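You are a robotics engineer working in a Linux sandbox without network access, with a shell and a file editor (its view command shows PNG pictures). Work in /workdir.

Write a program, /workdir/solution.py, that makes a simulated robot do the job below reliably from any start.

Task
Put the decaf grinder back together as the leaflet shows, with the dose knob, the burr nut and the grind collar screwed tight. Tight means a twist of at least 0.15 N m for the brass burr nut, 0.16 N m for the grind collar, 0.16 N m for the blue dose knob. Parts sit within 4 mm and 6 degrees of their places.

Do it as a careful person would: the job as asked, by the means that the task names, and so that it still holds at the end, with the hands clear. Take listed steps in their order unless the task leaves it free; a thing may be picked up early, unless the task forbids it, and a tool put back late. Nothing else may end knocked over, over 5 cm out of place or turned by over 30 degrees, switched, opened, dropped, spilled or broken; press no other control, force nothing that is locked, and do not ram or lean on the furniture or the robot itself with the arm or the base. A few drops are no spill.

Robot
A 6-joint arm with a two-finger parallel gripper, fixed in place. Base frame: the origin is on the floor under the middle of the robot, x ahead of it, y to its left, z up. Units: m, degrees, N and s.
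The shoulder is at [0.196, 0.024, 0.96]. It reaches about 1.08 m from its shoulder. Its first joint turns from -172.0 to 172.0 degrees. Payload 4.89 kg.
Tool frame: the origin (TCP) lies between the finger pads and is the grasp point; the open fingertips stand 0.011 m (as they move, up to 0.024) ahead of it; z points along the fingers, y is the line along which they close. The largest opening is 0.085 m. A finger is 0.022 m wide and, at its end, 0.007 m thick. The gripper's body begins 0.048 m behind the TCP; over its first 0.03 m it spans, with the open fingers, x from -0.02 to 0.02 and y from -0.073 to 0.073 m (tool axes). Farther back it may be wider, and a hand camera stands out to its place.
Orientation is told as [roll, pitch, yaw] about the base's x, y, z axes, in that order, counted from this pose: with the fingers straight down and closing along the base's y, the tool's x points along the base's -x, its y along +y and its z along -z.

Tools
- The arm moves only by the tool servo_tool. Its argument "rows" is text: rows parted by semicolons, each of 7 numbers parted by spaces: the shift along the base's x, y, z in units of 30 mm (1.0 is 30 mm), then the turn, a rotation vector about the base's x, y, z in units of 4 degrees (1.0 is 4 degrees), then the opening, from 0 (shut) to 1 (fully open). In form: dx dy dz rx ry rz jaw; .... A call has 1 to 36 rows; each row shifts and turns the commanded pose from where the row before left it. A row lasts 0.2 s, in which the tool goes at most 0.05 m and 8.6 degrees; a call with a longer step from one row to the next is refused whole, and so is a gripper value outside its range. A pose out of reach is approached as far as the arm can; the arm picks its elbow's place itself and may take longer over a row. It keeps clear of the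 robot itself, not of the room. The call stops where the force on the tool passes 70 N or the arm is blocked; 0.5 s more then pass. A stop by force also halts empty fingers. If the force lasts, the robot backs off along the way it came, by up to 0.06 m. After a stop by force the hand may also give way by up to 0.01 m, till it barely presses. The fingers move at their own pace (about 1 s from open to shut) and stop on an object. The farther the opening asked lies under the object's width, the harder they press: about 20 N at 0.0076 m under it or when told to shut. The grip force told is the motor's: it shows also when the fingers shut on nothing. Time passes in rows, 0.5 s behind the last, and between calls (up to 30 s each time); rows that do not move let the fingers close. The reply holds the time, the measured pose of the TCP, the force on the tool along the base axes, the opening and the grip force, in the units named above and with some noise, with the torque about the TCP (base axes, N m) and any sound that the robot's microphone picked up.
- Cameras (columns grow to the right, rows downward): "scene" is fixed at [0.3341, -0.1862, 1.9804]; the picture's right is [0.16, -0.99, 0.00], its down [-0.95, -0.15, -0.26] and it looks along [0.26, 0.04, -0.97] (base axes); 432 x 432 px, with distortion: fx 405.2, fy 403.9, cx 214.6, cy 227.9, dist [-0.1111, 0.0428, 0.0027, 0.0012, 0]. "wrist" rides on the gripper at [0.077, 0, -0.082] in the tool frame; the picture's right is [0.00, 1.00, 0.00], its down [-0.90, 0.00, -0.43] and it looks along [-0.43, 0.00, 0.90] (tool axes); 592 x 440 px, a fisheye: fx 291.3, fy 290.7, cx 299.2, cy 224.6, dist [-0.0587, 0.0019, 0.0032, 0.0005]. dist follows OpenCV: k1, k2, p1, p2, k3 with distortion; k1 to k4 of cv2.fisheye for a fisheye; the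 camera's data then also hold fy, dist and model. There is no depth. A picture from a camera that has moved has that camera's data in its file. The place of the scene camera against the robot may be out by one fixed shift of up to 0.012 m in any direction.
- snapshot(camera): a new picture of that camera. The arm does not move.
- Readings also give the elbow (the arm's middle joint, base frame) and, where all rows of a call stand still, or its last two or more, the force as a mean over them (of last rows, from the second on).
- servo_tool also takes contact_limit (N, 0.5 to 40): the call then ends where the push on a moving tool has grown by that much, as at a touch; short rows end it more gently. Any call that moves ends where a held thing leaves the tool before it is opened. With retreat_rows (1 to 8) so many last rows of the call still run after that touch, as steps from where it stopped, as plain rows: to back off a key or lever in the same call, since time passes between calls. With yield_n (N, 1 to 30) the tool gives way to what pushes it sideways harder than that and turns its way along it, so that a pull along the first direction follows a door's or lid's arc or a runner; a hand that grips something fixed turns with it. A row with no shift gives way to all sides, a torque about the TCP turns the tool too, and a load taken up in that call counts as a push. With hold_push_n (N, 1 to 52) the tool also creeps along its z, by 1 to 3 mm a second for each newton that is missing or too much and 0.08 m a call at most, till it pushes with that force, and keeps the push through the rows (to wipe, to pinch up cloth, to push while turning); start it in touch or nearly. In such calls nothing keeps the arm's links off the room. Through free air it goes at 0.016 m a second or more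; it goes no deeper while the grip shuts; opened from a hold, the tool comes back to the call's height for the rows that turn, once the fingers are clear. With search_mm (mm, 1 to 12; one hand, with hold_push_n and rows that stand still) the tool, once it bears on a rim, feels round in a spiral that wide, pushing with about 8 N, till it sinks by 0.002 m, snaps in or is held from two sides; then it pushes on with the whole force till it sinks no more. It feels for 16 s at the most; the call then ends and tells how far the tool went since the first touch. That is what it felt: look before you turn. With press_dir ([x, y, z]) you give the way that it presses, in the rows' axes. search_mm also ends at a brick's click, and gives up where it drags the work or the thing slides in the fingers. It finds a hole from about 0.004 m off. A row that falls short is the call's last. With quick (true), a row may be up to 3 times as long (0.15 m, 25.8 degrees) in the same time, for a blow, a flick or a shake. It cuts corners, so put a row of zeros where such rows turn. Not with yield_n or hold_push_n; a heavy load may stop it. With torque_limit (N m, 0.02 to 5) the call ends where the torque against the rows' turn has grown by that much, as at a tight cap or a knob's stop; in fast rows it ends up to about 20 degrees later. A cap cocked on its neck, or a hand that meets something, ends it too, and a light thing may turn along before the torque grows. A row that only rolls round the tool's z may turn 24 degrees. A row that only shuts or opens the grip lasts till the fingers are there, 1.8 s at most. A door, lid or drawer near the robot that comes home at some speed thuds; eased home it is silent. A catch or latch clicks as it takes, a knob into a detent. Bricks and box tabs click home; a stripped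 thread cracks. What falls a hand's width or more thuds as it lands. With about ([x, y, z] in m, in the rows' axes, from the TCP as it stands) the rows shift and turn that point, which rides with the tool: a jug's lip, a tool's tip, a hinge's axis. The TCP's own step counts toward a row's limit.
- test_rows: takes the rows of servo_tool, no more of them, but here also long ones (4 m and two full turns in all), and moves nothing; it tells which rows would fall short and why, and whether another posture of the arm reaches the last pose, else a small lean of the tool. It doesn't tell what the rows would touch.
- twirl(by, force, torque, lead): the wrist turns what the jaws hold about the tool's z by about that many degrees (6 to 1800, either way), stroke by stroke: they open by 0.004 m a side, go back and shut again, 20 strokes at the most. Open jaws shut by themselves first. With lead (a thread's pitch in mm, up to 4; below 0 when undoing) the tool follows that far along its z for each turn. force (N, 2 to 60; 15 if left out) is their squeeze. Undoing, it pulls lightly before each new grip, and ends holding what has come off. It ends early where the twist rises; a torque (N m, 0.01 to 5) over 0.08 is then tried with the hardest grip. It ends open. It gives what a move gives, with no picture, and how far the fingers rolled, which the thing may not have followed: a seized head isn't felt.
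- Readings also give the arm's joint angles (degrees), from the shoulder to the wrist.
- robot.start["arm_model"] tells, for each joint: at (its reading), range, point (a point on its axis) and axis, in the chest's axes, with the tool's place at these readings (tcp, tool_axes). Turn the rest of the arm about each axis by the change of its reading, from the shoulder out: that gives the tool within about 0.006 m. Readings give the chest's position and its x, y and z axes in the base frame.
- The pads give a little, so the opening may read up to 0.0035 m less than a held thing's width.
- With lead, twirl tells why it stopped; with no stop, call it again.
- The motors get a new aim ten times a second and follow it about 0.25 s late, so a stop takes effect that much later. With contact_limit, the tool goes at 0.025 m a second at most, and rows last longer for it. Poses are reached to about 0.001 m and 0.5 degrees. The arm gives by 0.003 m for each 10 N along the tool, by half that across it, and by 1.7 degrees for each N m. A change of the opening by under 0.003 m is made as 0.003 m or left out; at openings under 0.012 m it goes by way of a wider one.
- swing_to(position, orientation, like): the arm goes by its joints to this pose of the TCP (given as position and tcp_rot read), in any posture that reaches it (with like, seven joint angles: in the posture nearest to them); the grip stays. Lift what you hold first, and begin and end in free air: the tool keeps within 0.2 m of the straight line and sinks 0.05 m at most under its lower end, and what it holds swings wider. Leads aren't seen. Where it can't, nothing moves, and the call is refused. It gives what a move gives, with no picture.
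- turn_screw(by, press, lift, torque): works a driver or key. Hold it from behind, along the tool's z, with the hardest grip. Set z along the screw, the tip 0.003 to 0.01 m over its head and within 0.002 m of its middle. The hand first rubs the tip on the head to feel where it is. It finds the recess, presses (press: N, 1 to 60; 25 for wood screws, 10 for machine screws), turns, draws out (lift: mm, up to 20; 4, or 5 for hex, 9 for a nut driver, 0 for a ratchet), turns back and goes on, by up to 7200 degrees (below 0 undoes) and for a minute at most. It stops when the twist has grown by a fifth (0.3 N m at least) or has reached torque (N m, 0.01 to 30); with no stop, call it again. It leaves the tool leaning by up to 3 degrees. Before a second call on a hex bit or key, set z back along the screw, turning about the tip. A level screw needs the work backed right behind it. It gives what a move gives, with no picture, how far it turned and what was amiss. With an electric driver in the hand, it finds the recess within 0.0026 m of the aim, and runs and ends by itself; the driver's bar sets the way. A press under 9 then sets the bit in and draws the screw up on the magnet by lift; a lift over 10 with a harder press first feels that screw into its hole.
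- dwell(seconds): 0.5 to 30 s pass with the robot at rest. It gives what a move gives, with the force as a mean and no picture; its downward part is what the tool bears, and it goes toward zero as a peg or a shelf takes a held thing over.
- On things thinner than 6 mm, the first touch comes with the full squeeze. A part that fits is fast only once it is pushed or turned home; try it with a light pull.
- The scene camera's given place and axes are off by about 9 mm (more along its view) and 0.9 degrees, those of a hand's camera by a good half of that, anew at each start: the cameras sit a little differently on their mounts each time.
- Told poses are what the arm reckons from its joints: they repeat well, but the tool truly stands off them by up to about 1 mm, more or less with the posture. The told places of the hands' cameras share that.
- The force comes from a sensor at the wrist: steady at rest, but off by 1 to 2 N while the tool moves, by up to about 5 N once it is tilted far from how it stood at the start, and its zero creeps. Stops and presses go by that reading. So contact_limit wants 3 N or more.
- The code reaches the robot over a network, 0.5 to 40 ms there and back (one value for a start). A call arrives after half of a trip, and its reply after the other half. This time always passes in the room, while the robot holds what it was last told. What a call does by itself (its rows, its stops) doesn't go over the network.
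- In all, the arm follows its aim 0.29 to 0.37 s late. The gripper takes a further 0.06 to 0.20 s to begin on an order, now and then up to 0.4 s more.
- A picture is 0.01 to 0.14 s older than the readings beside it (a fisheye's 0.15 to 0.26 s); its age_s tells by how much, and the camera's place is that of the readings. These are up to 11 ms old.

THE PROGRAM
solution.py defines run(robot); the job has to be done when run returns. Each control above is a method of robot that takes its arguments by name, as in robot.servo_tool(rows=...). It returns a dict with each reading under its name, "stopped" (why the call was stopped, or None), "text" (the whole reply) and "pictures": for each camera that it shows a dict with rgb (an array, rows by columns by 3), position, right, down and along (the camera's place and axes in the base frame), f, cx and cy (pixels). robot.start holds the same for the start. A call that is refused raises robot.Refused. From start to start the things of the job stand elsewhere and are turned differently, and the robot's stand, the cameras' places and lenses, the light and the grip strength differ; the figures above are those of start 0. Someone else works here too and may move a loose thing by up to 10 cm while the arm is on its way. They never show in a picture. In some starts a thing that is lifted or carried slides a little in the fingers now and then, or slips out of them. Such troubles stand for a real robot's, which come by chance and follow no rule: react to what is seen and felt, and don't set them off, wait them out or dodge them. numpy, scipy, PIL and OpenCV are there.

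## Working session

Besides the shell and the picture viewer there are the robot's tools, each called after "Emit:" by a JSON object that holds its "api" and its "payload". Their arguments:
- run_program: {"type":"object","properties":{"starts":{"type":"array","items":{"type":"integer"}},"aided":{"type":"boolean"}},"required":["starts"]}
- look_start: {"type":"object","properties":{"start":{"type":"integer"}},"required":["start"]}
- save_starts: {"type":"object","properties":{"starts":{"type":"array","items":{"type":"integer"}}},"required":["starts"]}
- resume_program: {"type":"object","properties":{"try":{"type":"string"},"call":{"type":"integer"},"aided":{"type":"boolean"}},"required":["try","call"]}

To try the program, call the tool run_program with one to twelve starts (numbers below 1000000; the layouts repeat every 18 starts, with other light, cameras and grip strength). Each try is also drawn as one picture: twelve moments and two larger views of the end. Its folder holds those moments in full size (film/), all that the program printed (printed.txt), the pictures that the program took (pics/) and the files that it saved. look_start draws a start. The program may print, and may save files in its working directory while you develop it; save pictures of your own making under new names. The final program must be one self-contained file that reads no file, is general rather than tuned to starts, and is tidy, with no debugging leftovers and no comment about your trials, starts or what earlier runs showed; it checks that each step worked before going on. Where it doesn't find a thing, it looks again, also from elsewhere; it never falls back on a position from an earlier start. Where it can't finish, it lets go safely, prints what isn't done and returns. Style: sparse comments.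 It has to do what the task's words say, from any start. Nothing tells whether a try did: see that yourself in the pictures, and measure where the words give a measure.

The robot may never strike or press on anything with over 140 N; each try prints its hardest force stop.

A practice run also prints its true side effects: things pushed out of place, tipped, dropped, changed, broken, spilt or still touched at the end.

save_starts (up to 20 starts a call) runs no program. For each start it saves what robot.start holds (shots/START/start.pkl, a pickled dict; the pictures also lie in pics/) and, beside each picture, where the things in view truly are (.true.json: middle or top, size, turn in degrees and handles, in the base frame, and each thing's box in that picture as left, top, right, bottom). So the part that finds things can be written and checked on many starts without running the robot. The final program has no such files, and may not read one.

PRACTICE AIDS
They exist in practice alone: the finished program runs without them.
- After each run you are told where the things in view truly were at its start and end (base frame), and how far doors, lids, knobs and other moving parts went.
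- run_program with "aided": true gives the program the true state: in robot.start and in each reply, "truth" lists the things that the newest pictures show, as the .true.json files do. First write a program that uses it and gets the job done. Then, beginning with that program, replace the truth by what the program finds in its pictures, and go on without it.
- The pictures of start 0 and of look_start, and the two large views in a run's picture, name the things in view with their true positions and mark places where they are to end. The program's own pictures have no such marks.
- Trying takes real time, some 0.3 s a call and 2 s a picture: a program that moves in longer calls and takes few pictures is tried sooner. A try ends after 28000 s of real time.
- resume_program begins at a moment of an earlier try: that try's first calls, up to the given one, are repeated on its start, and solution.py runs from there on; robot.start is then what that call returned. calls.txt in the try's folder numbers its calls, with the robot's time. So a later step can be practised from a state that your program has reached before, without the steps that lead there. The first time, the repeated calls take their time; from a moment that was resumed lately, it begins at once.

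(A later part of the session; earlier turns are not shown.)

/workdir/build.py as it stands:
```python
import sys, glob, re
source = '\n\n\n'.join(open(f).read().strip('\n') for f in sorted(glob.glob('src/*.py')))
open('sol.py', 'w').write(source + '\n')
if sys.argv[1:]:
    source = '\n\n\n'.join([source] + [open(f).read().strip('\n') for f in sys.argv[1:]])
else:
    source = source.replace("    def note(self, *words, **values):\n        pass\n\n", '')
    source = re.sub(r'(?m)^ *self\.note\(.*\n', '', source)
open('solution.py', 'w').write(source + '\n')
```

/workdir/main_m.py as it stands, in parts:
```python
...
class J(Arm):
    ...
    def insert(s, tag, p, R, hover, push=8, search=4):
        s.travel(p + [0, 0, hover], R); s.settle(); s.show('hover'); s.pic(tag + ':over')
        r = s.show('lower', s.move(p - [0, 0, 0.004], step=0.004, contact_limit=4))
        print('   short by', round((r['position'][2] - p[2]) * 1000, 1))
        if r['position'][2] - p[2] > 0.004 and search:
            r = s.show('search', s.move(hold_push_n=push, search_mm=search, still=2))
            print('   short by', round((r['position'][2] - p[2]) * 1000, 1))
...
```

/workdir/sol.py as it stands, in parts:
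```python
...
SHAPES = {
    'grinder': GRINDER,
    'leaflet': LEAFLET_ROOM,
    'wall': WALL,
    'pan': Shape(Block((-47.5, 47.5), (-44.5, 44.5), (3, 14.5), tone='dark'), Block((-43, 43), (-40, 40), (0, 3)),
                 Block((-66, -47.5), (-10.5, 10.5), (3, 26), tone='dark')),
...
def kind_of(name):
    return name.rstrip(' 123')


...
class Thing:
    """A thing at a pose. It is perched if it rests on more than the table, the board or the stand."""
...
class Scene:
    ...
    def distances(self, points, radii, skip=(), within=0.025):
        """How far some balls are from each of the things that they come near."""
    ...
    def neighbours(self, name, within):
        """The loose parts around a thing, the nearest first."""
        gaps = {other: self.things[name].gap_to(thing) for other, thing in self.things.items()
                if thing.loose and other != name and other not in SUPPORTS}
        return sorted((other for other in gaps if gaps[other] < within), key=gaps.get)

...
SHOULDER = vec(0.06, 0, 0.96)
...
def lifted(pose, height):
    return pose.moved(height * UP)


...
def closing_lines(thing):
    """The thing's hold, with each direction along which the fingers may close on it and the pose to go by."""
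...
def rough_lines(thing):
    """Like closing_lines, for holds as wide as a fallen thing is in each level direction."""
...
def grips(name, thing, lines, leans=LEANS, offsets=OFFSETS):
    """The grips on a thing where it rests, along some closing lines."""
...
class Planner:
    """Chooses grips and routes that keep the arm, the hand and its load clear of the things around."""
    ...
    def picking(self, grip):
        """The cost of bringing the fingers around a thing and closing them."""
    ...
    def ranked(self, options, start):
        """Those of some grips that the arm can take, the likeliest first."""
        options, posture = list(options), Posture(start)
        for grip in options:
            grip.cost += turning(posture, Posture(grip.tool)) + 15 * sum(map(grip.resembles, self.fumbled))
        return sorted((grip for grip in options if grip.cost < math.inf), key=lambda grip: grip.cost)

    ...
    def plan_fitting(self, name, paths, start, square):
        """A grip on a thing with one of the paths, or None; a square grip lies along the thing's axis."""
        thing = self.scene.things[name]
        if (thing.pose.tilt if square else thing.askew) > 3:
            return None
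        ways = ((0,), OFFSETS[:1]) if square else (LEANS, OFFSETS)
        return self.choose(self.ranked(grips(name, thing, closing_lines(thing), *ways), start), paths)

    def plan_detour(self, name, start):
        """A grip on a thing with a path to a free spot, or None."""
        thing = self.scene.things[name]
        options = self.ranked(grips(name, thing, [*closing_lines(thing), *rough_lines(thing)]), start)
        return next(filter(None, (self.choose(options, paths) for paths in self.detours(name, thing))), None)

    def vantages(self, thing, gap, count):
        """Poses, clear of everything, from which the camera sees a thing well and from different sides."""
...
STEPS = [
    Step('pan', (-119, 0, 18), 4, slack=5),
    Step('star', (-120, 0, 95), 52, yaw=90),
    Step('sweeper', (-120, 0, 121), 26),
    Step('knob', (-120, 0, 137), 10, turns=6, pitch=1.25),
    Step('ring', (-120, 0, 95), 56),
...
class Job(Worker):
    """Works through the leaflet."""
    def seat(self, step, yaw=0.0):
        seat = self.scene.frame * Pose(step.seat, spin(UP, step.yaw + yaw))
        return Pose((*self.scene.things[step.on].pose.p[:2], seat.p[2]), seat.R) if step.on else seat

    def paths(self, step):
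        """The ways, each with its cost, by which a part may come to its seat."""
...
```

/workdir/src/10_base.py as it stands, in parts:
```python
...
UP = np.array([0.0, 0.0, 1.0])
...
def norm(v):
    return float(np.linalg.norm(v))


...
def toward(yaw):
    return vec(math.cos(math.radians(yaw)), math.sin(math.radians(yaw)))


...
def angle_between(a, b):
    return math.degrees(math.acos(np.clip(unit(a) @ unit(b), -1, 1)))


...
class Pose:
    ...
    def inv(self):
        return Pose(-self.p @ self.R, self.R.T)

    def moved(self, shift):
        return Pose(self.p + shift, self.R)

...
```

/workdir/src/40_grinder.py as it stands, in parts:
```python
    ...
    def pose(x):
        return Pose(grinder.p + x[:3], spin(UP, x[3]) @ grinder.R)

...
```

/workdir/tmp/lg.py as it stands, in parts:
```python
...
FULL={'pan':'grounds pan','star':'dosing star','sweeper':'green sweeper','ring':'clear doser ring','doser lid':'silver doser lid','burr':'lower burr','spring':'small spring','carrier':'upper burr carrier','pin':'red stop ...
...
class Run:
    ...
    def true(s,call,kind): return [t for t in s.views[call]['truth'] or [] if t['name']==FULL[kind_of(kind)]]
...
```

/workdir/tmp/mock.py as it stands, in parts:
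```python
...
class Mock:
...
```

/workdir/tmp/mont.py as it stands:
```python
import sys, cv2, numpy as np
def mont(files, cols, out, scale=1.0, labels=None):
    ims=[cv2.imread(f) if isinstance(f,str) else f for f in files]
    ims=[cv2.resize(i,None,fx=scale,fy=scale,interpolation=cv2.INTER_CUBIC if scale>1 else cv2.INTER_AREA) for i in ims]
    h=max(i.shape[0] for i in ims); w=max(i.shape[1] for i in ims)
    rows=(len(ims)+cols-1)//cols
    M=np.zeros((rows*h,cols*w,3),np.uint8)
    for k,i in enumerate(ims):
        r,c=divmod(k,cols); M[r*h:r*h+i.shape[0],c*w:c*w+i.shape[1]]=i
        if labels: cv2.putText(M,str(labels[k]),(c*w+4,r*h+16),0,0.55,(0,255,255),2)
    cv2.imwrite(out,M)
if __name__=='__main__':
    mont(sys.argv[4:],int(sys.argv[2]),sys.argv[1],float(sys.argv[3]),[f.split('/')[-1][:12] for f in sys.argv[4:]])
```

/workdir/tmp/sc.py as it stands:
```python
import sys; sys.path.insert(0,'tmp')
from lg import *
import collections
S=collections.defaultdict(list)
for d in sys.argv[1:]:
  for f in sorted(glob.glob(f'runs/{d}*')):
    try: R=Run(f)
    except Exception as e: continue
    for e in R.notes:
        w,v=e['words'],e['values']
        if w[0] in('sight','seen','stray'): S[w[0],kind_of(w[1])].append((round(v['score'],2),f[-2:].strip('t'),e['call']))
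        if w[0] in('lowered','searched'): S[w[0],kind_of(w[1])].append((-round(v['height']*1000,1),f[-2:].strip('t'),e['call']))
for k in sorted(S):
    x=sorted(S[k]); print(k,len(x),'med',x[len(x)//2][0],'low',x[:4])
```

```bash
cd /workdir && cat src/45_find.py src/30_view.py
```

```text
TRUST = 0.6


class Sweep:
    """What several views show on level planes over a patch of the table."""
    CELL, LEVEL = 2 * MM, 4 * MM

    def __init__(self, views, frame, xs, ys):
        self.views, self.frame, self.cache = views, frame, {}
        self.x, self.y = (lo + np.arange(math.ceil((hi - lo) / self.CELL / 8) * 8) * self.CELL for lo, hi in (xs, ys))

    def layer(self, level, tone):
        """One plane's map of a tone, or its two maps of edge directions."""
        if (level, tone) not in self.cache:
            size = (len(self.x), len(self.y))
            x, y = np.meshgrid(self.x.reshape(-1, 4).mean(1), self.y.reshape(-1, 4).mean(1))
            P = self.frame(np.stack([x, y, 0 * x + level * self.LEVEL], -1))
            total = np.zeros((2 if tone else 3,) + size[::-1], np.float32)
            for v in self.views:
                d = v.camera.p - P
                w = ramp(d[..., 2] / np.linalg.norm(d, axis=2), 0.6, 0.95) * (0.3 / np.linalg.norm(d, axis=2)) ** 2
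                if w.any():
                    uv = cv2.resize(np.float32(v.project(P)), size)
                    w = cv2.resize(np.float32(w), size) * cv2.remap(v.open, uv, None, cv2.INTER_NEAREST)
                    flat = cv2.remap(v.tone(tone) if tone else v.soft, uv, None, cv2.INTER_LINEAR)
                    for sums, values in zip(total, (1, flat) if tone else (1, *edge_directions(flat))):
                        sums += w * values
            self.cache[level, tone] = [np.pad(k / (total[0] + 0.2), 70) for k in total[1:]]
        return self.cache[level, tone]

    def gather(self, P, tone, weights):
        total = np.zeros((len(self.y), len(self.x)), np.float32)
        for (i, j, k), w in zip(np.round(P / (self.CELL, self.CELL, self.LEVEL)).astype(int), weights):
            for plane, weight in zip(self.layer(k, tone), w):
                cv2.scaleAdd(plane[70 + j:70 + j + len(self.y), 70 + i:70 + i + len(self.x)], weight, total, total)
        return np.maximum(total / len(P), 0)

    def score(self, shape, pose):
        """How well the shape, posed so, fits at each cell."""
        P, T, skins = shape.from_above(pose.R[2])
        scores = [self.gather(pose(Q), tone, np.ones((len(Q), 1))) for tone, Q in skins.items()]
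        if 'coil' not in skins:
            scores.append(self.gather(pose(P), None, -doubled(T @ pose.R.T)))
        return np.prod(scores, axis=0) ** (1 / len(scores))

    def candidates(self, shape, poses, count):
        best, which = np.full((len(self.y), len(self.x)), -1.0), 0
        for k, pose in enumerate(poses):
            score = self.score(shape, pose)
            best, which = np.maximum(best, score), np.where(score > best, k, which)
        rows, cols = np.nonzero(best >= cv2.dilate(best, np.ones((9, 9), np.uint8)))
        order = np.argsort(-best[rows, cols])[:count]
        return [(best[j, i], self.frame * poses[which[j, i]].moved(vec(self.x[i], self.y[j])))
                for j, i in zip(rows[order], cols[order])]


def best_views(views, P, count=4):
    def worth(v):
        d = v.camera.p - P.mean(0)
        return ramp(v.shows(P).mean(), 0.2, 0.9) * (ramp(unit(d)[2], 0.45, 0.9) + 0.01) / norm(d)

    ranked = sorted(views, key=worth, reverse=True)[:count]
    return [v for v in ranked if worth(v) > 0.05 * worth(ranked[0])]


def likeness(shape, pose, views, trust=0.0):
    """How well a shape's edges and colours show at a pose, up to 1; trust is the share that edges alone earn."""
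    edges, rims, tones = [], [], []
    for v in views:
        eye = pose.inv()(v.camera.p)
        P, T = shape.outline(eye)
        uv, across = across_edges(lambda Q: v.project(pose(Q)), P, T)
        shown = sample(v.open, uv, cv2.INTER_NEAREST) > 0
        cover = v.paint(shape.solids, pose)
        rim = sample(cover, uv + 2 * across, cv2.INTER_NEAREST) != sample(cover, uv - 2 * across, cv2.INTER_NEAREST)
        strength = (sample(v.grain, uv) * doubled(across)).sum(1)
        edges.append(strength[shown])
        rims.append(strength[shown & rim])
        for tone in sorted(set(shape.tones) - {''}):
            Q = thinned(shape.skin[shape.tones == tone], 150)
            uv = v.project(pose(Q[~shape.hides(Q, eye)]))
            tones.append(sample(v.tone(tone), uv)[sample(v.open, uv, cv2.INTER_NEAREST) > 0])

    def mean(lists):
        return float(sum(k.sum() for k in lists) / (sum(map(len, lists)) + 8))

    return (mean(edges) + mean(rims)) / 2 * (min(trust + mean(tones) / 0.45, 1) if tones else 1)


def refine(shape, pose, views, reaches=(6, 4, 3, 2, 1.5), rise=0.3 * MM, tip=1e-4):
    """The pose that fits the edges best; rise and tip tell how far its height and its tilt are in doubt."""
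    def place(x):
        return pose.turned(cv2.Rodrigues(np.radians(x[3:]))[0], pose(shape.middle)).moved(x[:3])

    targets = [(v, lambda x, v=v: v.camera.inv() * place(x), shape.outline, v.open) for v in views]
    return place(fit_edges(targets, np.zeros(6), (3 * MM, 3 * MM, rise, tip, tip, 4), reaches)[0])


def sag(shape, pose, view, pivot, axis, keyed):
    """The pose of a held thing that may have slid down, tipped about an axis or, if it is keyed, turned."""
    def place(x):
        return pose.turned(spin(axis, x[1]) @ spin(UP, x[2]), pivot).moved(x[0] * UP)

    target = (view, lambda x: view.camera.inv() * place(x), shape.outline, view.open)
    freedoms = [(0, 0)] + [(3, 0)] * int(shape.radius > 22 * MM) + [(0, 4)] * keyed
    best = (0.3, pose)
    for (tip, turn), z in itertools.product(freedoms, (0, -4, -8)):
        for yaw in {0, -1.5 * turn, 1.5 * turn}:
            x = fit_edges([target], (z * MM, 0, yaw), (4 * MM, tip + 0.001, turn + 0.001), (4, 3, 2, 1.5))[0]
            score = likeness(shape, place(x), [view], TRUST) - 8 * abs(x[0]) - 0.015 * (tip + turn)
            best = max(best, (score, place(x)), key=lambda fit: fit[0])
    return best[1]


def match_outline(shape, poses, views, reach=6 * MM, rises=(0,)):
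    """The best of the poses, shifted so that the shape covers what looks like a coil; and how well it does."""
    steps = np.arange(-reach, reach, reach / 20)
    shifts = np.stack(np.meshgrid(steps, steps, rises), -1).reshape(-1, 3)
    best = (-1.0, None)
    for pose in poses:
        scores = []
        for v in views:
            middle = pose(shape.middle)
            half = int(1.6 * shape.radius * v.focal[0] / norm(middle - v.camera.p)) + 3
            centre, uv = v.project(middle), v.project(middle + shifts)
            fine = np.zeros((8 * half + 4,) * 2, np.uint8)
            hull = cv2.convexHull(np.int32(np.round((v.project(pose(shape.corners)) - centre + half) * 4 + 1.5)))
            cv2.polylines(cv2.fillConvexPoly(fine, hull, 255), [hull], True, 255, 7)
            cover = cv2.resize(np.float32(fine), None, fx=0.25, fy=0.25, interpolation=cv2.INTER_AREA)
            slack = int(abs(uv - centre).max()) + 2
            patch = cv2.getRectSubPix(v.tone('coil') * v.open, (2 * (half + slack) + 1,) * 2, tuple(centre))
            match = cv2.matchTemplate(patch, cv2.GaussianBlur(cover, (0, 0), 1.8), cv2.TM_CCOEFF_NORMED)
            scores.append(sample(match, uv - centre + slack, cv2.INTER_CUBIC))
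        score = np.mean(scores, axis=0)
        if score.max() > best[0]:
            best = (float(score.max()), pose.moved(shifts[score.argmax()]))
    return best
def told_camera(picture):
    u, _, vt = np.linalg.svd(np.array([picture[k] for k in ('right', 'down', 'along')], float).T)
    return Pose(picture['position'], u @ vt)


class View:
    """A picture of the hand's fisheye camera.

    Its masks mark the pixels that are clear of the hand (free), and those that no known thing covers either (open).
    """

    def __init__(self, picture, tool, gap, mount):
        self.rgb, self.tool, self.gap = picture['rgb'], tool, gap
        self.told = told_camera(picture)
        self.camera = self.told * mount
        self.focal = np.array([picture['f'], picture.get('fy', picture['f'])])
        self.centre = np.array([picture['cx'], picture['cy']])
        self.dist = picture['dist']
        self.soft = cv2.GaussianBlur(np.sqrt(self.rgb.astype(np.float32) / 255), (0, 0), 0.8)
        self.white = np.percentile(self.soft, 85, axis=(0, 1)).astype(np.float32)
        self.cache = {}
        rows, cols = self.rgb.shape[:2]
        v, u = np.mgrid[:rows, :cols]
        frame = (np.hypot(u - self.centre[0], v - self.centre[1]) < cols / 2 - 12) & (v > 2) & (v < rows - 3)
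        hand = self.paint(finger_shape(round(gap / MM)).solids, tool)
        self.free = self.open = np.uint8(frame) * (1 - cv2.dilate(hand, np.ones((5, 5), np.uint8)))

    def lens(self, Q):
        x, y, z = Q[..., 0], Q[..., 1], Q[..., 2]
        r = np.hypot(x, y) + 1e-12
        t = np.minimum(np.arctan2(r, z), 1.7)
        k, s = self.dist, t * t
        g = t * (1 + s * (k[0] + s * (k[1] + s * (k[2] + s * k[3])))) / r
        return np.stack([x * g, y * g], -1) * self.focal + self.centre

    def project(self, P):
        return self.lens((P - self.camera.p) @ self.camera.R)

    def shows(self, P):
        return sample(self.open, self.project(P), cv2.INTER_NEAREST) > 0

    def paint(self, solids, pose, mask=None, above=-math.inf):
        """The pixels that some solids cover, as far as they rise above a height."""
        mask = np.zeros(self.rgb.shape[:2], np.uint8) if mask is None else mask
        for solid in solids:
            uv = self.project(np.maximum(pose(solid.hull), (-math.inf, -math.inf, above)))
            cv2.fillConvexPoly(mask, cv2.convexHull(np.round(uv * 8).astype(np.int32)), 1, shift=3)
        return mask

    def draw(self, shape, pose, mask):
        """Marks the pixels along a shape's edges."""
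        key = (shape, pose.p.tobytes())
        if key not in self.cache:
            P, T = shape.outline(pose.inv()(self.camera.p))
            dashes = np.stack([P - T * shape.step, P + T * shape.step], 1)
            self.cache[key] = np.int32(np.round(self.project(pose(dashes))))
        cv2.polylines(mask, self.cache[key], False, 1, 1)

    def find_white(self, table):
        """Takes the colour of the table top, given as points on it, for white."""
        uv = self.project(table[np.argsort(np.linalg.norm(table - self.camera.p, axis=1))[:len(table) // 3]])
        shown = sample(self.free, uv, cv2.INTER_NEAREST) > 0
        if shown.sum() > 20:
            self.white = np.percentile(sample(self.soft, uv[shown]), 75, axis=0).astype(np.float32)

    def tone(self, name):
        """How much each pixel looks like the named material, from 0 to 1."""
        if name not in self.cache:
            c = np.maximum(self.soft / self.white, 0.02)
            bright, red, blue = c.max(2), np.log(c[..., 0] / c[..., 1]), np.log(c[..., 2] / c[..., 1])
            self.cache[name] = {
                'dark': lambda: ramp(bright, 0.8, 0.6),
                'red': lambda: ramp(red + blue, 0.05, 0.17) * ramp(red, 0.08, 0.18),
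                'blue': lambda: ramp(blue - red, 0.1, 0.25) * ramp(blue, 0.03, 0.12),
                'green': lambda: ramp(red, -0.03, -0.1) * ramp(blue, -0.02, -0.09),
                'brass': lambda: ramp(blue, -0.08, -0.2) * ramp(red, -0.08, -0.02) * ramp(bright, 0.4, 0.55),
                'amber': lambda: ramp(red - blue, 0.08, 0.2) * ramp(bright, 0.4, 0.55),
                'wood': lambda: ramp(red - blue, 0.04, 0.1) * ramp(bright, 0.55, 0.7),
                'coil': lambda: ramp(busyness(c), 0.004, 0.024),
            }[name]()
        return self.cache[name]

    @property
    def grain(self):
        if 'grain' not in self.cache:
            self.cache['grain'] = np.dstack(edge_directions(self.soft))
        return self.cache['grain']

    def trace(self, uv, across, reach):
        """How far along `across` the strongest edge lies from each point, and its strength."""
        s = np.arange(-reach - 0.75, reach + 0.76, 0.25)
        line = uv[:, None] + s[:, None] * across[:, None]
        along = across[:, None, ::-1] * (1, -1)
        profile = sum(sample(self.soft, line + k * along, cv2.INTER_CUBIC) for k in (-1, 0, 1)) / 3
        slope = np.linalg.norm(profile[:, 4:] - profile[:, :-4], axis=2)
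        peak = slope[:, 1:-1] * ((slope[:, 1:-1] >= slope[:, 2:]) & (slope[:, 1:-1] >= slope[:, :-2]))
        s = s[3:-3]
        best = (peak * (1 - 0.5 * (s / (reach + 0.5)) ** 2)).argmax(1)
        return s[best], peak[np.arange(len(uv)), best]


def ramp(value, zero, one):
    return np.clip((value - zero) / (one - zero), 0, 1)


def gradient_products(image):
    gx, gy = (cv2.Sobel(image, cv2.CV_32F, k, 1 - k, scale=1 / 8) for k in (1, 0))
    return [cv2.transform(a * b, np.full((1, 3), 1 / 3)) for a, b in ((gx, gx), (gy, gy), (gx, gy))]


def edge_directions(image, faint=0.008):
    """Cosine and sine of twice the gradient's angle, fading where the image is flat."""
    xx, yy, xy = gradient_products(image)
    energy = xx + yy + faint ** 2
    return (xx - yy) / energy, 2 * xy / energy


def busyness(image):
    """Large where the image changes in all directions at once, as on a coil; small along plain edges."""
    xx, yy, xy = (cv2.GaussianBlur(k, (0, 0), 1.5) for k in gradient_products(image))
    return np.sqrt(np.maximum(xx + yy - np.hypot(xx - yy, 2 * xy), 0) / 2)


def doubled(n):
    return np.stack([n[:, 0] ** 2 - n[:, 1] ** 2, 2 * n[:, 0] * n[:, 1]], 1)


def sample(image, uv, how=cv2.INTER_LINEAR):
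    shape = uv.shape[:-1]
    flat = uv.reshape(-1, 2).astype(np.float32)
    padded = np.zeros((len(flat) // 1024 + 1, 1024, 2), np.float32)
    padded.reshape(-1, 2)[:len(flat)] = flat
    out = cv2.remap(image, padded, None, how)
    return out.reshape((-1,) + image.shape[2:])[:len(flat)].reshape(shape + image.shape[2:])


def across_edges(project, P, T):
    uv = project(P)
    t = project(P + T * 1e-4) - uv
    t /= np.linalg.norm(t, axis=-1, keepdims=True) + 1e-12
    return uv, t[..., ::-1] * (1, -1)


def fit_edges(targets, x, spread, reaches):
    """Moves model edges onto picture edges.

    Each target is (view, place, outline): place(x) is the model's pose in the camera's frame, and
    outline(eye) gives its edges. spread is how far each unknown may be expected from its first value.
    Returns the unknowns and the share of edge points that were matched.
    """
    x0, spread = np.array(x, float), np.array(spread, float)
    x, share = x0.copy(), 0.0
    for reach in reaches:
        matches, total = [], 0
        for view, place, outline, masked in targets:
            pose = place(x)
            P, T = outline(pose.inv().p)
            uv, across = across_edges(lambda Q: view.lens(pose(Q)), P, T)
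            if masked is not None:
                shown = sample(masked, uv, cv2.INTER_NEAREST) > 0
                P, uv, across = P[shown], uv[shown], across[shown]
            if len(P):
                shift, strength = view.trace(uv, across, reach)
                good = strength > 0.012
                total += len(P)
                matches.append((view, place, P[good], (uv + shift[:, None] * across)[good], across[good],
                                np.minimum(strength[good] / 0.04, 1)))
        if sum(len(m[2]) for m in matches) < 8:
            return x, 0.0

        def misses(y):
            return np.concatenate([((v.lens(place(y)(P)) - hit) * across).sum(1)
                                   for v, place, P, hit, across, _ in matches])

        trust = np.concatenate([m[5] for m in matches])
        r = misses(x)
        J = np.stack([(misses(x + d * 0.01) - r) / 0.01 for d in np.diag(spread)], 1)
        step = np.zeros(len(x))
        for width in np.geomspace(reach / 2, max(reach / 5, 0.4), 5):
            w = trust / (1 + ((r + J @ step) / width) ** 2)
            step = -np.linalg.solve(J.T @ (J * w[:, None]) + np.eye(len(x)), J.T @ (w * r) + (x - x0) / spread)
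        x = x + step * spread
        share = float((abs(r + J @ step) < 0.8).sum() / total)
    return x, share
```

```bash
cd /workdir && cat > tmp/mv.py <<'E'
import sys; sys.path.insert(0,'tmp')
from lg import *
n=0
for f in sorted(glob.glob('runs/01[0-8]*')):
    try: R=Run(f)
    except Exception as e: continue
    if R.states[0]['name']!='pan' or not R.views: continue
    n+=1
    gripped={}
    for e in R.notes:
        if e['words'][0]=='gripped': gripped.setdefault(kind_of(e['words'][1]),e['call'])
    for kind in FULL:
        first=None
        for c in sorted(R.views):
            if c>=gripped.get(kind,1e9): break
            T=R.true(c,kind)
            if kind=='spring' or not T: continue
            p=np.array(T[0]['centre'])
            if first is None: first=p
            elif norm(p-first)>0.012:
                print(f[5:],kind,c,first,p,'d',round(norm(p-first),3),'r',round(norm((first-SHOULDER)[:2]),3),'->',round(norm((p-SHOULDER)[:2]),3)); first=p
print(n)
E
python3 tmp/mv.py; ls shots | head -40; python3 tmp/sc.py 013 015 018 | grep -E "spring|nut|knob"; cat tmp/g2.py; cat tmp/mock.py
```

```text
010_start10 hopper 348 [ 0.937 -0.105  0.778] [ 0.951 -0.1    0.778] d 0.015 r 0.883 -> 0.897
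011_start20 ring 65 [ 0.759 -0.264  0.771] [ 0.808 -0.302  0.771] d 0.062 r 0.747 -> 0.807
011_start22 pin 519 [0.686 0.137 0.763] [0.886 0.633 0.423] d 0.634 r 0.641 -> 1.041
011_start22 pin 521 [0.886 0.633 0.423] [1.094 0.967 0.007] d 0.573 r 1.041 -> 1.416
011_start26 carrier 363 [0.876 0.173 0.767] [0.868 0.224 0.767] d 0.052 r 0.834 -> 0.838
011_start27 pin 214 [0.861 0.222 0.763] [0.958 0.236 0.747] d 0.099 r 0.831 -> 0.928
011_start27 pin 607 [0.958 0.236 0.747] [0.852 0.999 0.007] d 1.068 r 0.928 -> 1.275
011_start30 ring 41 [ 0.379 -0.505  0.771] [ 0.391 -0.516  0.771] d 0.016 r 0.597 -> 0.613
011_start31 star 862 [ 0.694 -0.156  0.753] [ 0.717 -0.168  0.753] d 0.026 r 0.653 -> 0.678
011_start31 pin 698 [0.827 0.138 0.763] [0.822 0.165 0.747] d 0.032 r 0.779 -> 0.78
011_start31 hopper 862 [ 0.769 -0.131  0.779] [ 0.782 -0.127  0.778] d 0.014 r 0.721 -> 0.733
011_start32 guard 683 [ 0.384 -0.825  0.77 ] [ 0.317 -0.888  0.77 ] d 0.092 r 0.886 -> 0.924
012_start43 sweeper 65 [ 0.489 -0.057  0.748] [ 0.522 -0.14   0.748] d 0.089 r 0.433 -> 0.483
012_start51 hopper 307 [ 0.855 -0.064  0.79 ] [ 0.96  -0.063  0.778] d 0.106 r 0.798 -> 0.902
013_start49 hopper 54 [ 0.769 -0.131  0.779] [ 0.764 -0.167  0.778] d 0.036 r 0.721 -> 0.724
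013_start62 ring 99 [ 0.787 -0.303  0.771] [ 0.725 -0.308  0.771] d 0.062 r 0.788 -> 0.733
015_start67 sweeper 66 [ 0.59  -0.117  0.748] [ 0.582 -0.175  0.748] d 0.059 r 0.543 -> 0.551
015_start67 hopper 55 [ 0.769 -0.131  0.779] [ 0.764 -0.167  0.778] d 0.036 r 0.721 -> 0.724
018_start76 star 50 [ 0.742 -0.197  0.753] [ 0.674 -0.184  0.753] d 0.069 r 0.71 -> 0.641
018_start80 hopper lid 359 [ 1.055 -0.386  0.755] [ 1.097 -0.434  0.755] d 0.064 r 1.067 -> 1.124
018_start84 star 50 [ 0.503 -0.427  0.753] [ 0.439 -0.41   0.753] d 0.066 r 0.615 -> 0.558
018_start85 hopper 71 [ 0.769 -0.131  0.779] [ 0.764 -0.167  0.778] d 0.036 r 0.721 -> 0.724
018_start85 hopper lid 494 [ 1.084 -0.258  0.755] [ 1.12  -0.193  0.755] d 0.074 r 1.056 -> 1.077
56
0
1
10
11
12
13
14
15
16
17
2
3
4
5
6
7
8
9
('lowered', 'knob') 33 med 0.1 low [(np.float64(-1.9), '71', 103), (np.float64(-0.5), '65', 102), (np.float64(-0.5), '72', 120), (np.float64(-0.2), '52', 110)]
('lowered', 'nut') 34 med -0.0 low [(np.float64(-1.2), '72', 227), (np.float64(-0.5), '41', 173), (np.float64(-0.5), '65', 178), (np.float64(-0.5), '84', 191)]
('lowered', 'spring') 90 med -0.3 low [(np.float64(-20.9), '43', 248), (np.float64(-17.8), '81', 221), (np.float64(-17.0), '80', 261), (np.float64(-16.8), '41', 194)]
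('searched', 'knob') 1 med 0.3 low [(np.float64(0.3), '71', 104)]
('searched', 'spring') 6 med -0.1 low [(np.float64(-0.6), '70', 237), (np.float64(-0.5), '41', 195), (np.float64(-0.4), '64', 210), (np.float64(-0.1), '81', 222)]
('seen', 'knob') 32 med 0.72 low [(0.58, '87', 97), (0.64, '66', 97), (0.64, '71', 110), (0.66, '51', 102)]
('seen', 'nut') 30 med 0.55 low [(0.32, '76', 200), (0.35, '72', 233), (0.41, '67', 184), (0.46, '87', 172)]
('seen', 'spring') 90 med 0.8 low [(0.62, '38', 242), (0.62, '81', 265), (0.63, '65', 230), (0.64, '73', 224)]
('sight', 'knob') 67 med 0.85 low [(0.16, '83', 115), (0.73, '83', 129), (0.75, '71', 90), (0.78, '55', 79)]
('sight', 'nut') 101 med 0.8 low [(0.16, '85', 280), (0.27, '62', 209), (0.34, '62', 196), (0.34, '82', 259)]
('sight', 'spring') 193 med 0.95 low [(0.0, '82', 365), (0.0, '82', 452), (0.17, '75', 335), (0.49, '82', 426)]
('stray', 'knob') 7 med 0.88 low [(0.87, '52', 82), (0.88, '52', 29), (0.88, '62', 61), (0.88, '70', 29)]
('stray', 'nut') 25 med 0.83 low [(0.54, '43', 80), (0.54, '85', 100), (0.58, '49', 77), (0.6, '67', 98)]
('stray', 'spring') 143 med 0.97 low [(0.87, '70', 188), (0.87, '81', 68), (0.88, '75', 153), (0.88, '77', 82)]
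# synthetic: each kind at each resting tilt at random places (table or plate) -> plan chain
import sys,time,random; sys.path.insert(0,'tmp')
from mock import *
part=int(sys.argv[1]); kinds=sys.argv[2].split(','); N=int(sys.argv[3]); random.seed(part)
def plan(sc,name):
    job=Job.__new__(Job); job.scene=sc; pl=Planner(sc); step=[s for s in STEPS if s.name==name][0]; o=''
    for k in range(4):
        t=sc.things[name]; start=pl.vantages(t,0.03,1)[-1]
        def d(g): return f"(l{angle_between(g.tool.axis,-UP):.0f} s{math.degrees(math.asin(abs(g.tool.R[2,1]))):.0f} o{(g.opening-g.load.hold.width)*1000:.0f} w{g.load.hold.width*1000:.0f} c{g.cost:.0f}+{g.strain:.0f})"
        c=pl.plan_fitting(name,job.paths(step),start,bool(step.turns))
        if c: return o+'direct'+d(c[0])
        c=pl.plan_detour(name,start)
        if not c:
            op=pl.ranked(grips(name,t,[*closing_lines(t),*rough_lines(t)]),start)
            return o+f'NONE options {len(op)} feasible {sum(pl.picking(g)<math.inf for g in op)} nb {sc.neighbours(name,0.07)}'
        T=Thing(t.kind,c[1][-1]); o+=f'to{T.pose.tilt:.0f}+{(T.bottom-sc.table)*1000:.0f}'+d(c[0])+' '; sc.things[name]=Thing(t.kind,lifted(T.pose,sc.table-T.bottom))
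    return o+'LOOP'
for kind in kinds:
    for i in range(N):
        run=random.choice(list(res)); m=Mock(run,0); sc=m.sc; job=Job.__new__(Job); job.scene=sc
        for s in STEPS:
            if s.kind==kind: break
            sc.things[s.name]=Thing(s.kind,job.seat(s),False)
        name=s.name; old=sc.things.pop(name); sh=SHAPES[kind]; tilt=random.choice(TILTS.get(kind,(0,))*3+(0,)*(kind!='pin'))
        for k in range(999):
            u=random.random(); c=old.centre*u+(1-u)*job.seat(s).p+vec(random.gauss(0,0.04),random.gauss(0,0.04)); x,y,_=sc.frame.inv()(c)
            z=sc.table+0.015 if -0.165<x<0.14 and abs(y)<0.07 and sh.radius<0.025 else sc.floors(Thing('nut',Pose(c)))[-1]
            t=Thing(kind,Pose((*c[:2],z),spin(UP,random.uniform(0,360)))*resting(sh,spin((0,1,0),tilt))); P=t.pose(sh.skin)+0.002*UP
            if min(sc.distances(P,np.zeros(len(P)),['leaflet']).values(),default=1)>0.001 and x>-0.28: break
        sc.things[name]=t; t0=time.time()
        try: r=plan(sc,name)
        except Trouble as e: r=str(e)
        print(run[-3:],kind,np.round(sc.frame.inv()(t.centre)*1000).astype(int),tilt,r,f'{time.time()-t0:.0f}s',flush=True)
import sys,pickle,time,copy,random; sys.path.insert(0,'.')
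import sol; from sol import *
res={**pickle.load(open('tmp/scenes_new0.pkl','rb')),**pickle.load(open('tmp/scenes_new1.pkl','rb'))}
S0=pickle.load(open('shots/0/start.pkl','rb'))
CAM=Pose(S0['position'],FINGERS_DOWN).inv()*told_camera(S0['pictures']['wrist'])
class Mock:
    class Refused(Exception): pass
    def __init__(s,run,slip):
        s.g=Pose(*res[run]['grinder'][1:]); s.sc=Scene(s.g); s.pl=Planner(s.sc); s.slip=slip
        for n,(k,p,R) in res[run].items():
            if k not in('leaflet','grinder','wall'):
                t=Thing(k,Pose(p,R))
                if k=='spring' and t.pose.tilt>20 and t.bottom>s.sc.table+0.004: t=Thing(k,Pose((*t.centre[:2],s.sc.floors(t)[-1]),s.g.R))
                s.sc.things[n]=t
        s.pose=Pose(S0['position'],FINGERS_DOWN); s.gap=0.085; s.t=0; s.held=None; s.start={**S0}; s.bad={}; s.trace=[]; s.carry=0; s.twirled=0; s.pics=0; s.picks=0
    def reading(s,stopped=None,**k):
        return dict(time_s=s.t,position=list(s.pose.p),tcp_rot=list(Rotation.from_matrix(s.pose.R@FINGERS_DOWN).as_euler('xyz',degrees=True)),finger_gap=s.gap,ft_force=[0,0,0],stopped=stopped,text='',**k)
    def snapshot(s,camera):
        c=s.pose*CAM; s.pics+=1; return dict(pictures={'wrist':{**S0['pictures']['wrist'],'position':c.p,'right':c.R[:,0],'down':c.R[:,1],'along':c.R[:,2]}})
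    def letgo(s):
        n,l=s.held; s.sc.things[n]=Thing(l.kind,s.pose*l.pose); s.held=None
    def twirl(s,by,force,torque=None,lead=0):
        assert 6<=abs(by)<=1800
        st=[k for k in STEPS if k.name==s.held[0]][0]; r=min(by,st.turns*360-s.twirled); s.twirled+=r; s.pose=lifted(s.pose,-r/360*lead*MM); s.t+=r/360*25
        return s.reading('the twist at the wrist rose to the torque asked for' if r<by else None,**{'fingers rolled':r})
    def servo_tool(s,rows,contact_limit=None,**k):
        rows=[np.array(r.split(),float) for r in rows.split(';')]; assert len(rows)<=36
        for r in rows:
            assert norm(r[:3])*0.03<=0.0501 and norm(r[3:6])*4<=8.6,r
            s.t+=max(0.2,norm(r[:3])*0.03/0.025 if contact_limit else 0)
            s.pose=Pose(s.pose.p+r[:3]*0.03,Rotation.from_rotvec(r[3:6]*4,degrees=True).as_matrix()@s.pose.R)
            want=r[6]*0.085
            if s.held and want>s.gap+0.002: s.letgo()
            if not s.held:
                was,s.gap=s.gap,want
                if want==0:
                    X=np.stack(np.meshgrid(np.arange(-10,10.1,2)*MM,np.arange(-1,1.001,0.02)*was/2,tip_reach(was-0.012)-np.arange(1,20,2)*MM),-1).reshape(-1,3)
                    hits={n:X[t.distance(s.pose(X))<0] for n,t in s.sc.things.items() if t.kind in HOLDS}; n=max(hits,key=lambda n:len(hits[n]))
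                    t=s.sc.things[n]
                    if len(hits[n]):
                        s.held=(n,Thing(t.kind,s.pose.inv()*t.pose)); del s.sc.things[n]; s.gap=np.ptp(hits[n][:,1])+0.0005; s.carry=0; s.twirled=0; s.t+=1; s.doom=random.uniform(3,40) if random.random()<s.slip else 1e9; s.picks+=1
            if not Posture(s.pose).sound: s.bad['unsound',s.held and s.held[0]]=round(Posture(s.pose).twist),round(Posture(s.pose).span,3)
            if not contact_limit and norm(r[:3])>0:
                d,h=s.pl.gaps(s.pose,s.gap,load=s.held and s.held[1])
                for n,x in {**d,'table':h}.items():
                    if x<0.0 and n!='leaflet': s.bad[n,s.held and s.held[0]]=min(s.bad.get((n,s.held and s.held[0]),9),round(x*1000,1))
            if s.held:
                n,l=s.held; p=s.pose*l.pose; low=p(l.shape.corners)[:,2].min(); s.trace.append((n,s.g.inv()(p(l.shape.middle)),low-s.sc.table)); s.carry+=1
                st=[k for k in STEPS if k.name==n][0]; seat=s.g(st.seat); near=norm((p.p-seat)[:2])<0.01
                if s.carry>s.doom:
                    tilt=random.choice((0,*TILTS.get(l.kind,()))); s.held=None; s.gap=0
                    for k in range(999):
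                        c=p(l.shape.middle)+vec(random.gauss(0,0.01+k*0.001),random.gauss(0,0.01+k*0.001))
                        t=Thing(l.kind,Pose((*c[:2],s.sc.floors(Thing('nut',Pose(c)))[-1]),spin(UP,random.uniform(0,360)))*resting(l.shape,spin((0,1,0),tilt))); P=t.pose(t.shape.skin)+0.002*UP
                        if min(s.sc.distances(P,np.zeros(len(P)),['leaflet']).values(),default=1)>0.001 and s.g.inv()(c)[0]>-0.28: break
                    s.sc.things[n]=t; s.last=(n,tilt,np.round(s.g.inv()(t.centre)*1000).tolist(),{k:round(float(v)*1000) for k,v in s.sc.distances(P,np.zeros(len(P)),['leaflet',n],0.05).items() if v<0.05})
                    print('   mock slip',n,tilt); return s.reading('the held thing left the tool')
                floor=seat[2]+st.thread if near else s.sc.table
                if contact_limit and n=='pan' and near and r[2]==0 and s.g.inv()(p.p)[0]>-0.118: return s.reading('contact')
                if contact_limit and low<floor: s.pose=lifted(s.pose,floor-low); return s.reading('contact')
        s.t+=0.6
        return s.reading()
def play(run,slip=0):
    m=Mock(run,slip)
    def register(self): self.scene=Scene(m.g); self.planner=Planner(self.scene); self.hand.move(Pose((0.62,-0.12,1.2),tool_axes(0))); return []
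    def find(self,names,views,*a,**k):
        for n in names:
            if n not in self.things and n in m.sc.things: self.things[n]=Thing(m.sc.things[n].kind,m.sc.things[n].pose,score=0.9)
    Seeker.register=register; Scene.find=find; Scene.find_perched=lambda *a:None; Scene.mask=lambda *a,**k:None
    Scene.examine=lambda self,th,v,*a:next((Thing(t.kind,t.pose,score=0.9) for t in m.sc.things.values() if t.kind==th.kind and norm(t.centre-th.centre)<0.008),Thing(th.kind,th.pose))
    sol.refine=lambda sh,p,v,r=None:p; sol.likeness=lambda sh,p,v,*a:0.8*any(t.shape is sh and norm(t.centre-p(sh.middle))<0.009 for t in m.sc.things.values()); sol.sag=lambda sh,p,*a:p; sol.match_outline=lambda sh,ps,v,reach=0:(sol.likeness(sh,ps[0],v),ps[0])
    t0=time.time(); sol.run(m); print(run,'cpu',round(time.time()-t0),'sim',round(m.t),'pics',m.pics,'picks',m.picks,m.bad,getattr(m,'last',''),flush=True)
    return m
def draw(m,run):
    im=np.full((760,1260,3),255,np.uint8); f=lambda p:(int(630-p[1]*1000),int(430-p[0]*1000))
    for n,(k,p,R) in res[run].items():
        for so in SHAPES[k].solids: cv2.fillConvexPoly(im,cv2.convexHull(np.int32([f(q) for q in m.g.inv()(Pose(p,R)(so.hull))])),(200,200,200))
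    for (n,p,h),(n2,q,h2) in zip(m.trace,m.trace[1:]):
        if n==n2: c=min(1,max(h,h2)/0.15); cv2.line(im,f(p),f(q),(0,int(200*(1-c)),int(255*c)),2)
        else: cv2.putText(im,n2,f(q),0,0.5,(255,0,0))
    return im
if __name__=='__main__':
    for i,run in enumerate(res):
        if any(run.endswith('t'+a) or a=='p%d'%(i%2) for a in sys.argv[2:]): random.seed(run+sys.argv[1]); play(run,float(sys.argv[1]))
```

```bash
cd /workdir && nproc && python3 build.py dev/log.py && cat > tmp/g3.py <<'E'
# mover Monte-Carlo: far / near placements
import sys,time,random; sys.path.insert(0,'tmp')
from mock import *
def plan(sc,name):
    job=Job.__new__(Job); job.scene=sc; pl=Planner(sc); step=[s for s in STEPS if s.name==name][0]; o=''
    for k in range(4):
        t=sc.things[name]; start=pl.vantages(t,0.03,1)[-1]
        def d(g): return f"(l{angle_between(g.tool.axis,-UP):.0f} c{g.cost:.0f}+{g.strain:.0f})"
        c=pl.plan_fitting(name,job.paths(step),start,bool(step.turns))
        if c: return o+'direct'+d(c[0])
        c=pl.plan_detour(name,start)
        if not c:
            if hasattr(pl,'plan_drag') and pl.plan_drag(name,start): return o+'DRAG'
            op=pl.ranked(grips(name,t,[*closing_lines(t),*rough_lines(t)]),start)
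            return o+f'NONE options {len(op)} feasible {sum(pl.picking(g)<math.inf for g in op)} nb {sc.neighbours(name,0.07)}'
        T=Thing(t.kind,c[1][-1]); o+=f'to{T.pose.tilt:.0f}+{(T.bottom-sc.table)*1000:.0f}'+d(c[0])+' '; sc.things[name]=Thing(t.kind,lifted(T.pose,sc.table-T.bottom))
    return o+'LOOP'
if __name__=='__main__':
  part,of,N=map(int,sys.argv[1:4])
  for i,run in enumerate(res):
    if i%of!=part: continue
    for st in STEPS:
      for j in range(N):
        random.seed(run+st.name+str(j)); m=Mock(run,0); sc=m.sc; job=Job.__new__(Job); job.scene=sc
        if st.name not in sc.things: continue
        for s in STEPS:
            if s is st: break
            sc.things[s.name]=Thing(s.kind,job.seat(s),False)
        name=st.name; old=sc.things.pop(name); r0=norm((old.centre-SHOULDER)[:2])
        if 0.45<r0<0.8: break
        for k in range(200):
            t=Thing(old.kind,lifted(old.pose,sc.table-old.bottom).moved(toward(random.uniform(0,360))*random.uniform(0.05,0.1))); P=t.pose(t.shape.skin)+0.002*UP; x,y,_=sc.frame.inv()(t.centre)
            if min(sc.distances(P,np.zeros(len(P)),['leaflet']).values(),default=1)>0.005 and x>-0.26 and abs(y)<0.56: break
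        r=norm((t.centre-SHOULDER)[:2])
        if 0.4<r<0.87: continue
        sc.things[name]=t; t0=time.time()
        try: o=plan(sc,name)
        except Trouble as e: o=str(e)
        print(run[-3:],name,round(r0,3),round(r,3),np.round(sc.frame.inv()(t.centre)*1000).astype(int),round(t.pose.tilt),o,f'{time.time()-t0:.0f}s',flush=True)
E
for p in 0 1; do OMP_NUM_THREADS=1 timeout 550 python3 tmp/g3.py $p 2 8 > tmp/g3_$p.txt 2>&1 & done; wait; cat tmp/g3_?.txt | wc -l; grep -v direct tmp/g3_?.txt; python3 -c "
import sys; sys.path.insert(0,'tmp')
from mock import *
print(len(res),list(res))"
```

```text
2
591
tmp/g3_0.txt:t27 hopper lid 1.069 1.1 [ 277 -110   14] 0 NONE options 0 feasible 0 nb [] 1s
tmp/g3_0.txt:t27 hopper lid 1.069 1.078 [ 256 -105   14] 0 NONE options 12 feasible 0 nb [] 1s
tmp/g3_0.txt:t27 hopper lid 1.069 1.091 [ 232 -270   14] 0 NONE options 0 feasible 0 nb [] 1s
tmp/g3_0.txt:t27 hopper lid 1.069 1.137 [ 311 -133   14] 0 NONE options 0 feasible 0 nb [] 1s
tmp/g3_0.txt:t27 hopper lid 1.069 1.141 [ 310 -164   14] 0 NONE options 0 feasible 0 nb [] 1s
tmp/g3_0.txt:t27 hopper lid 1.069 1.144 [ 311 -176   14] 0 NONE options 0 feasible 0 nb [] 1s
tmp/g3_0.txt:t27 hopper lid 1.069 1.078 [ 223 -258   14] 0 NONE options 4 feasible 0 nb [] 1s
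tmp/g3_0.txt:t40 hopper 1.028 1.115 [ 215 -489   50] 0 NONE options 0 feasible 0 nb [] 3s
tmp/g3_0.txt:t40 hopper 1.028 1.102 [ 199 -493   50] 0 NONE options 4 feasible 0 nb [] 3s
tmp/g3_1.txt:rt8 hopper lid 1.067 1.129 [ 306 -371   14] 0 NONE options 0 feasible 0 nb [] 1s
tmp/g3_1.txt:rt8 hopper lid 1.067 1.137 [ 321 -351   14] 0 NONE options 0 feasible 0 nb [] 1s
tmp/g3_1.txt:rt8 hopper lid 1.067 1.108 [ 283 -371   14] 0 NONE options 0 feasible 0 nb [] 1s
tmp/g3_1.txt:t31 hopper lid 1.056 1.127 [ 316 -333   14] 0 NONE options 0 feasible 0 nb [] 1s
tmp/g3_1.txt:t31 hopper lid 1.056 1.121 [ 323 -292   14] 0 NONE options 0 feasible 0 nb [] 1s
tmp/g3_1.txt:rt9 hopper lid 1.069 1.148 [ 303 -230   14] 0 NONE options 0 feasible 0 nb [] 1s
tmp/g3_1.txt:rt9 hopper lid 1.069 1.073 [252 -97  14] 0 NONE options 20 feasible 0 nb [] 1s
tmp/g3_1.txt:rt9 hopper lid 1.069 1.156 [ 309 -242   14] 0 NONE options 0 feasible 0 nb [] 1s
tmp/g3_1.txt:rt9 hopper lid 1.069 1.115 [ 263 -250   14] 0 NONE options 0 feasible 0 nb [] 1s
tmp/g3_1.txt:rt9 hopper lid 1.069 1.138 [ 303 -188   14] 0 NONE options 0 feasible 0 nb [] 1s
tmp/g3_1.txt:rt9 hopper lid 1.069 1.118 [ 286 -169   14] 0 NONE options 0 feasible 0 nb [] 1s
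tmp/g3_1.txt:t26 hopper lid 1.068 1.108 [ 289 -356   14] 0 NONE options 0 feasible 0 nb [] 1s
tmp/g3_1.txt:t26 hopper lid 1.068 1.082 [ 266 -341   14] 0 NONE options 2 feasible 0 nb [] 1s
tmp/g3_1.txt:t52 hopper 1.055 1.1 [286 -47  50] 0 NONE options 4 feasible 0 nb [] 3s
tmp/g3_1.txt:t52 hopper 1.055 1.109 [ 288 -106   50] 0 NONE options 0 feasible 0 nb [] 3s
tmp/g3_1.txt:t52 hopper 1.055 1.121 [ 289 -168   50] 0 NONE options 0 feasible 0 nb [] 3s
tmp/g3_1.txt:t52 hopper 1.055 1.112 [ 286 -139   50] 0 NONE options 0 feasible 0 nb [] 3s
tmp/g3_1.txt:t52 hopper 1.055 1.101 [ 263 -196   50] 0 NONE options 2 feasible 0 nb ['hopper lid'] 3s
tmp/g3_1.txt:t52 hopper lid 1.063 1.158 [ 285 -325   14] 0 NONE options 0 feasible 0 nb [] 1s
tmp/g3_1.txt:t52 hopper lid 1.063 1.136 [ 270 -301   14] 0 NONE options 0 feasible 0 nb [] 1s
tmp/g3_1.txt:t52 hopper lid 1.063 1.115 [ 216 -386   14] 0 NONE options 0 feasible 0 nb [] 1s
24 ['runs/010_start0', 'runs/010_start10', 'runs/010_start3', 'runs/010_start8', 'runs/011_start20', 'runs/011_start23', 'runs/011_start27', 'runs/011_start31', 'runs/012_start38', 'runs/012_start41', 'runs/012_start47', 'runs/012_start51', 'runs/010_start1', 'runs/010_start12', 'runs/010_start6', 'runs/010_start9', 'runs/011_start22', 'runs/011_start26', 'runs/011_start30', 'runs/011_start32', 'runs/012_start40', 'runs/012_start43', 'runs/012_start49', 'runs/012_start52']
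```

```bash
cd /workdir && cat tmp/ed.py && python3 - <<'E'
import sys; sys.path.insert(0,'tmp')
from lg import *
rows=[]
for f in sorted(glob.glob('runs/01[358]*')):
    R=Run(f)
    for e in R.notes:
        w,v=e['words'],e['values']
        if w[0]=='sight' and w[1].startswith('spring'):
            c=max(k for k in R.views if k<=e['call']); P=Pose(*v['pose'])(SHAPES['spring'].middle)
            d=min([norm(np.array(t['centre'])-P) for t in R.true(c,'spring')],default=1)
            rows.append((round(min(v['score'],1.5*v['newest']),2),d<0.006,f[-2:],e['call']))
print(sorted(rows)[:25])
E
```

```text
def sub(path, *pairs):
    s=open(path).read()
    for a,b in zip(pairs[::2],pairs[1::2]):
        assert s.count(a)>=1,(path,a[:60])
        s=s.replace(a,b)
    open(path,'w').write(s)
def cut(path,a,b,new):
    s=open(path).read(); i=s.index(a); j=s.index(b,i) if b else len(s)
    open(path,'w').write(s[:i]+new+s[j:])
[(-0.1, False, '82', 452), (-0.09, False, '82', 357), (0.0, False, '82', 365), (0.17, False, '75', 335), (0.49, False, '82', 426), (0.55, False, '82', 420), (0.61, False, '82', 464), (0.68, False, '82', 432), (0.89, True, '75', 347), (0.9, True, '41', 186), (0.9, True, '41', 188), (0.9, True, '66', 212), (0.9, True, '70', 227), (0.9, True, '75', 349), (0.91, True, '43', 204), (0.91, True, '43', 222), (0.91, True, '66', 214), (0.91, True, '70', 229), (0.91, True, '77', 206), (0.91, True, '77', 208), (0.92, True, '43', 202), (0.92, True, '43', 220), (0.92, True, '55', 182), (0.92, True, '55', 184), (0.92, True, '64', 220)]
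```

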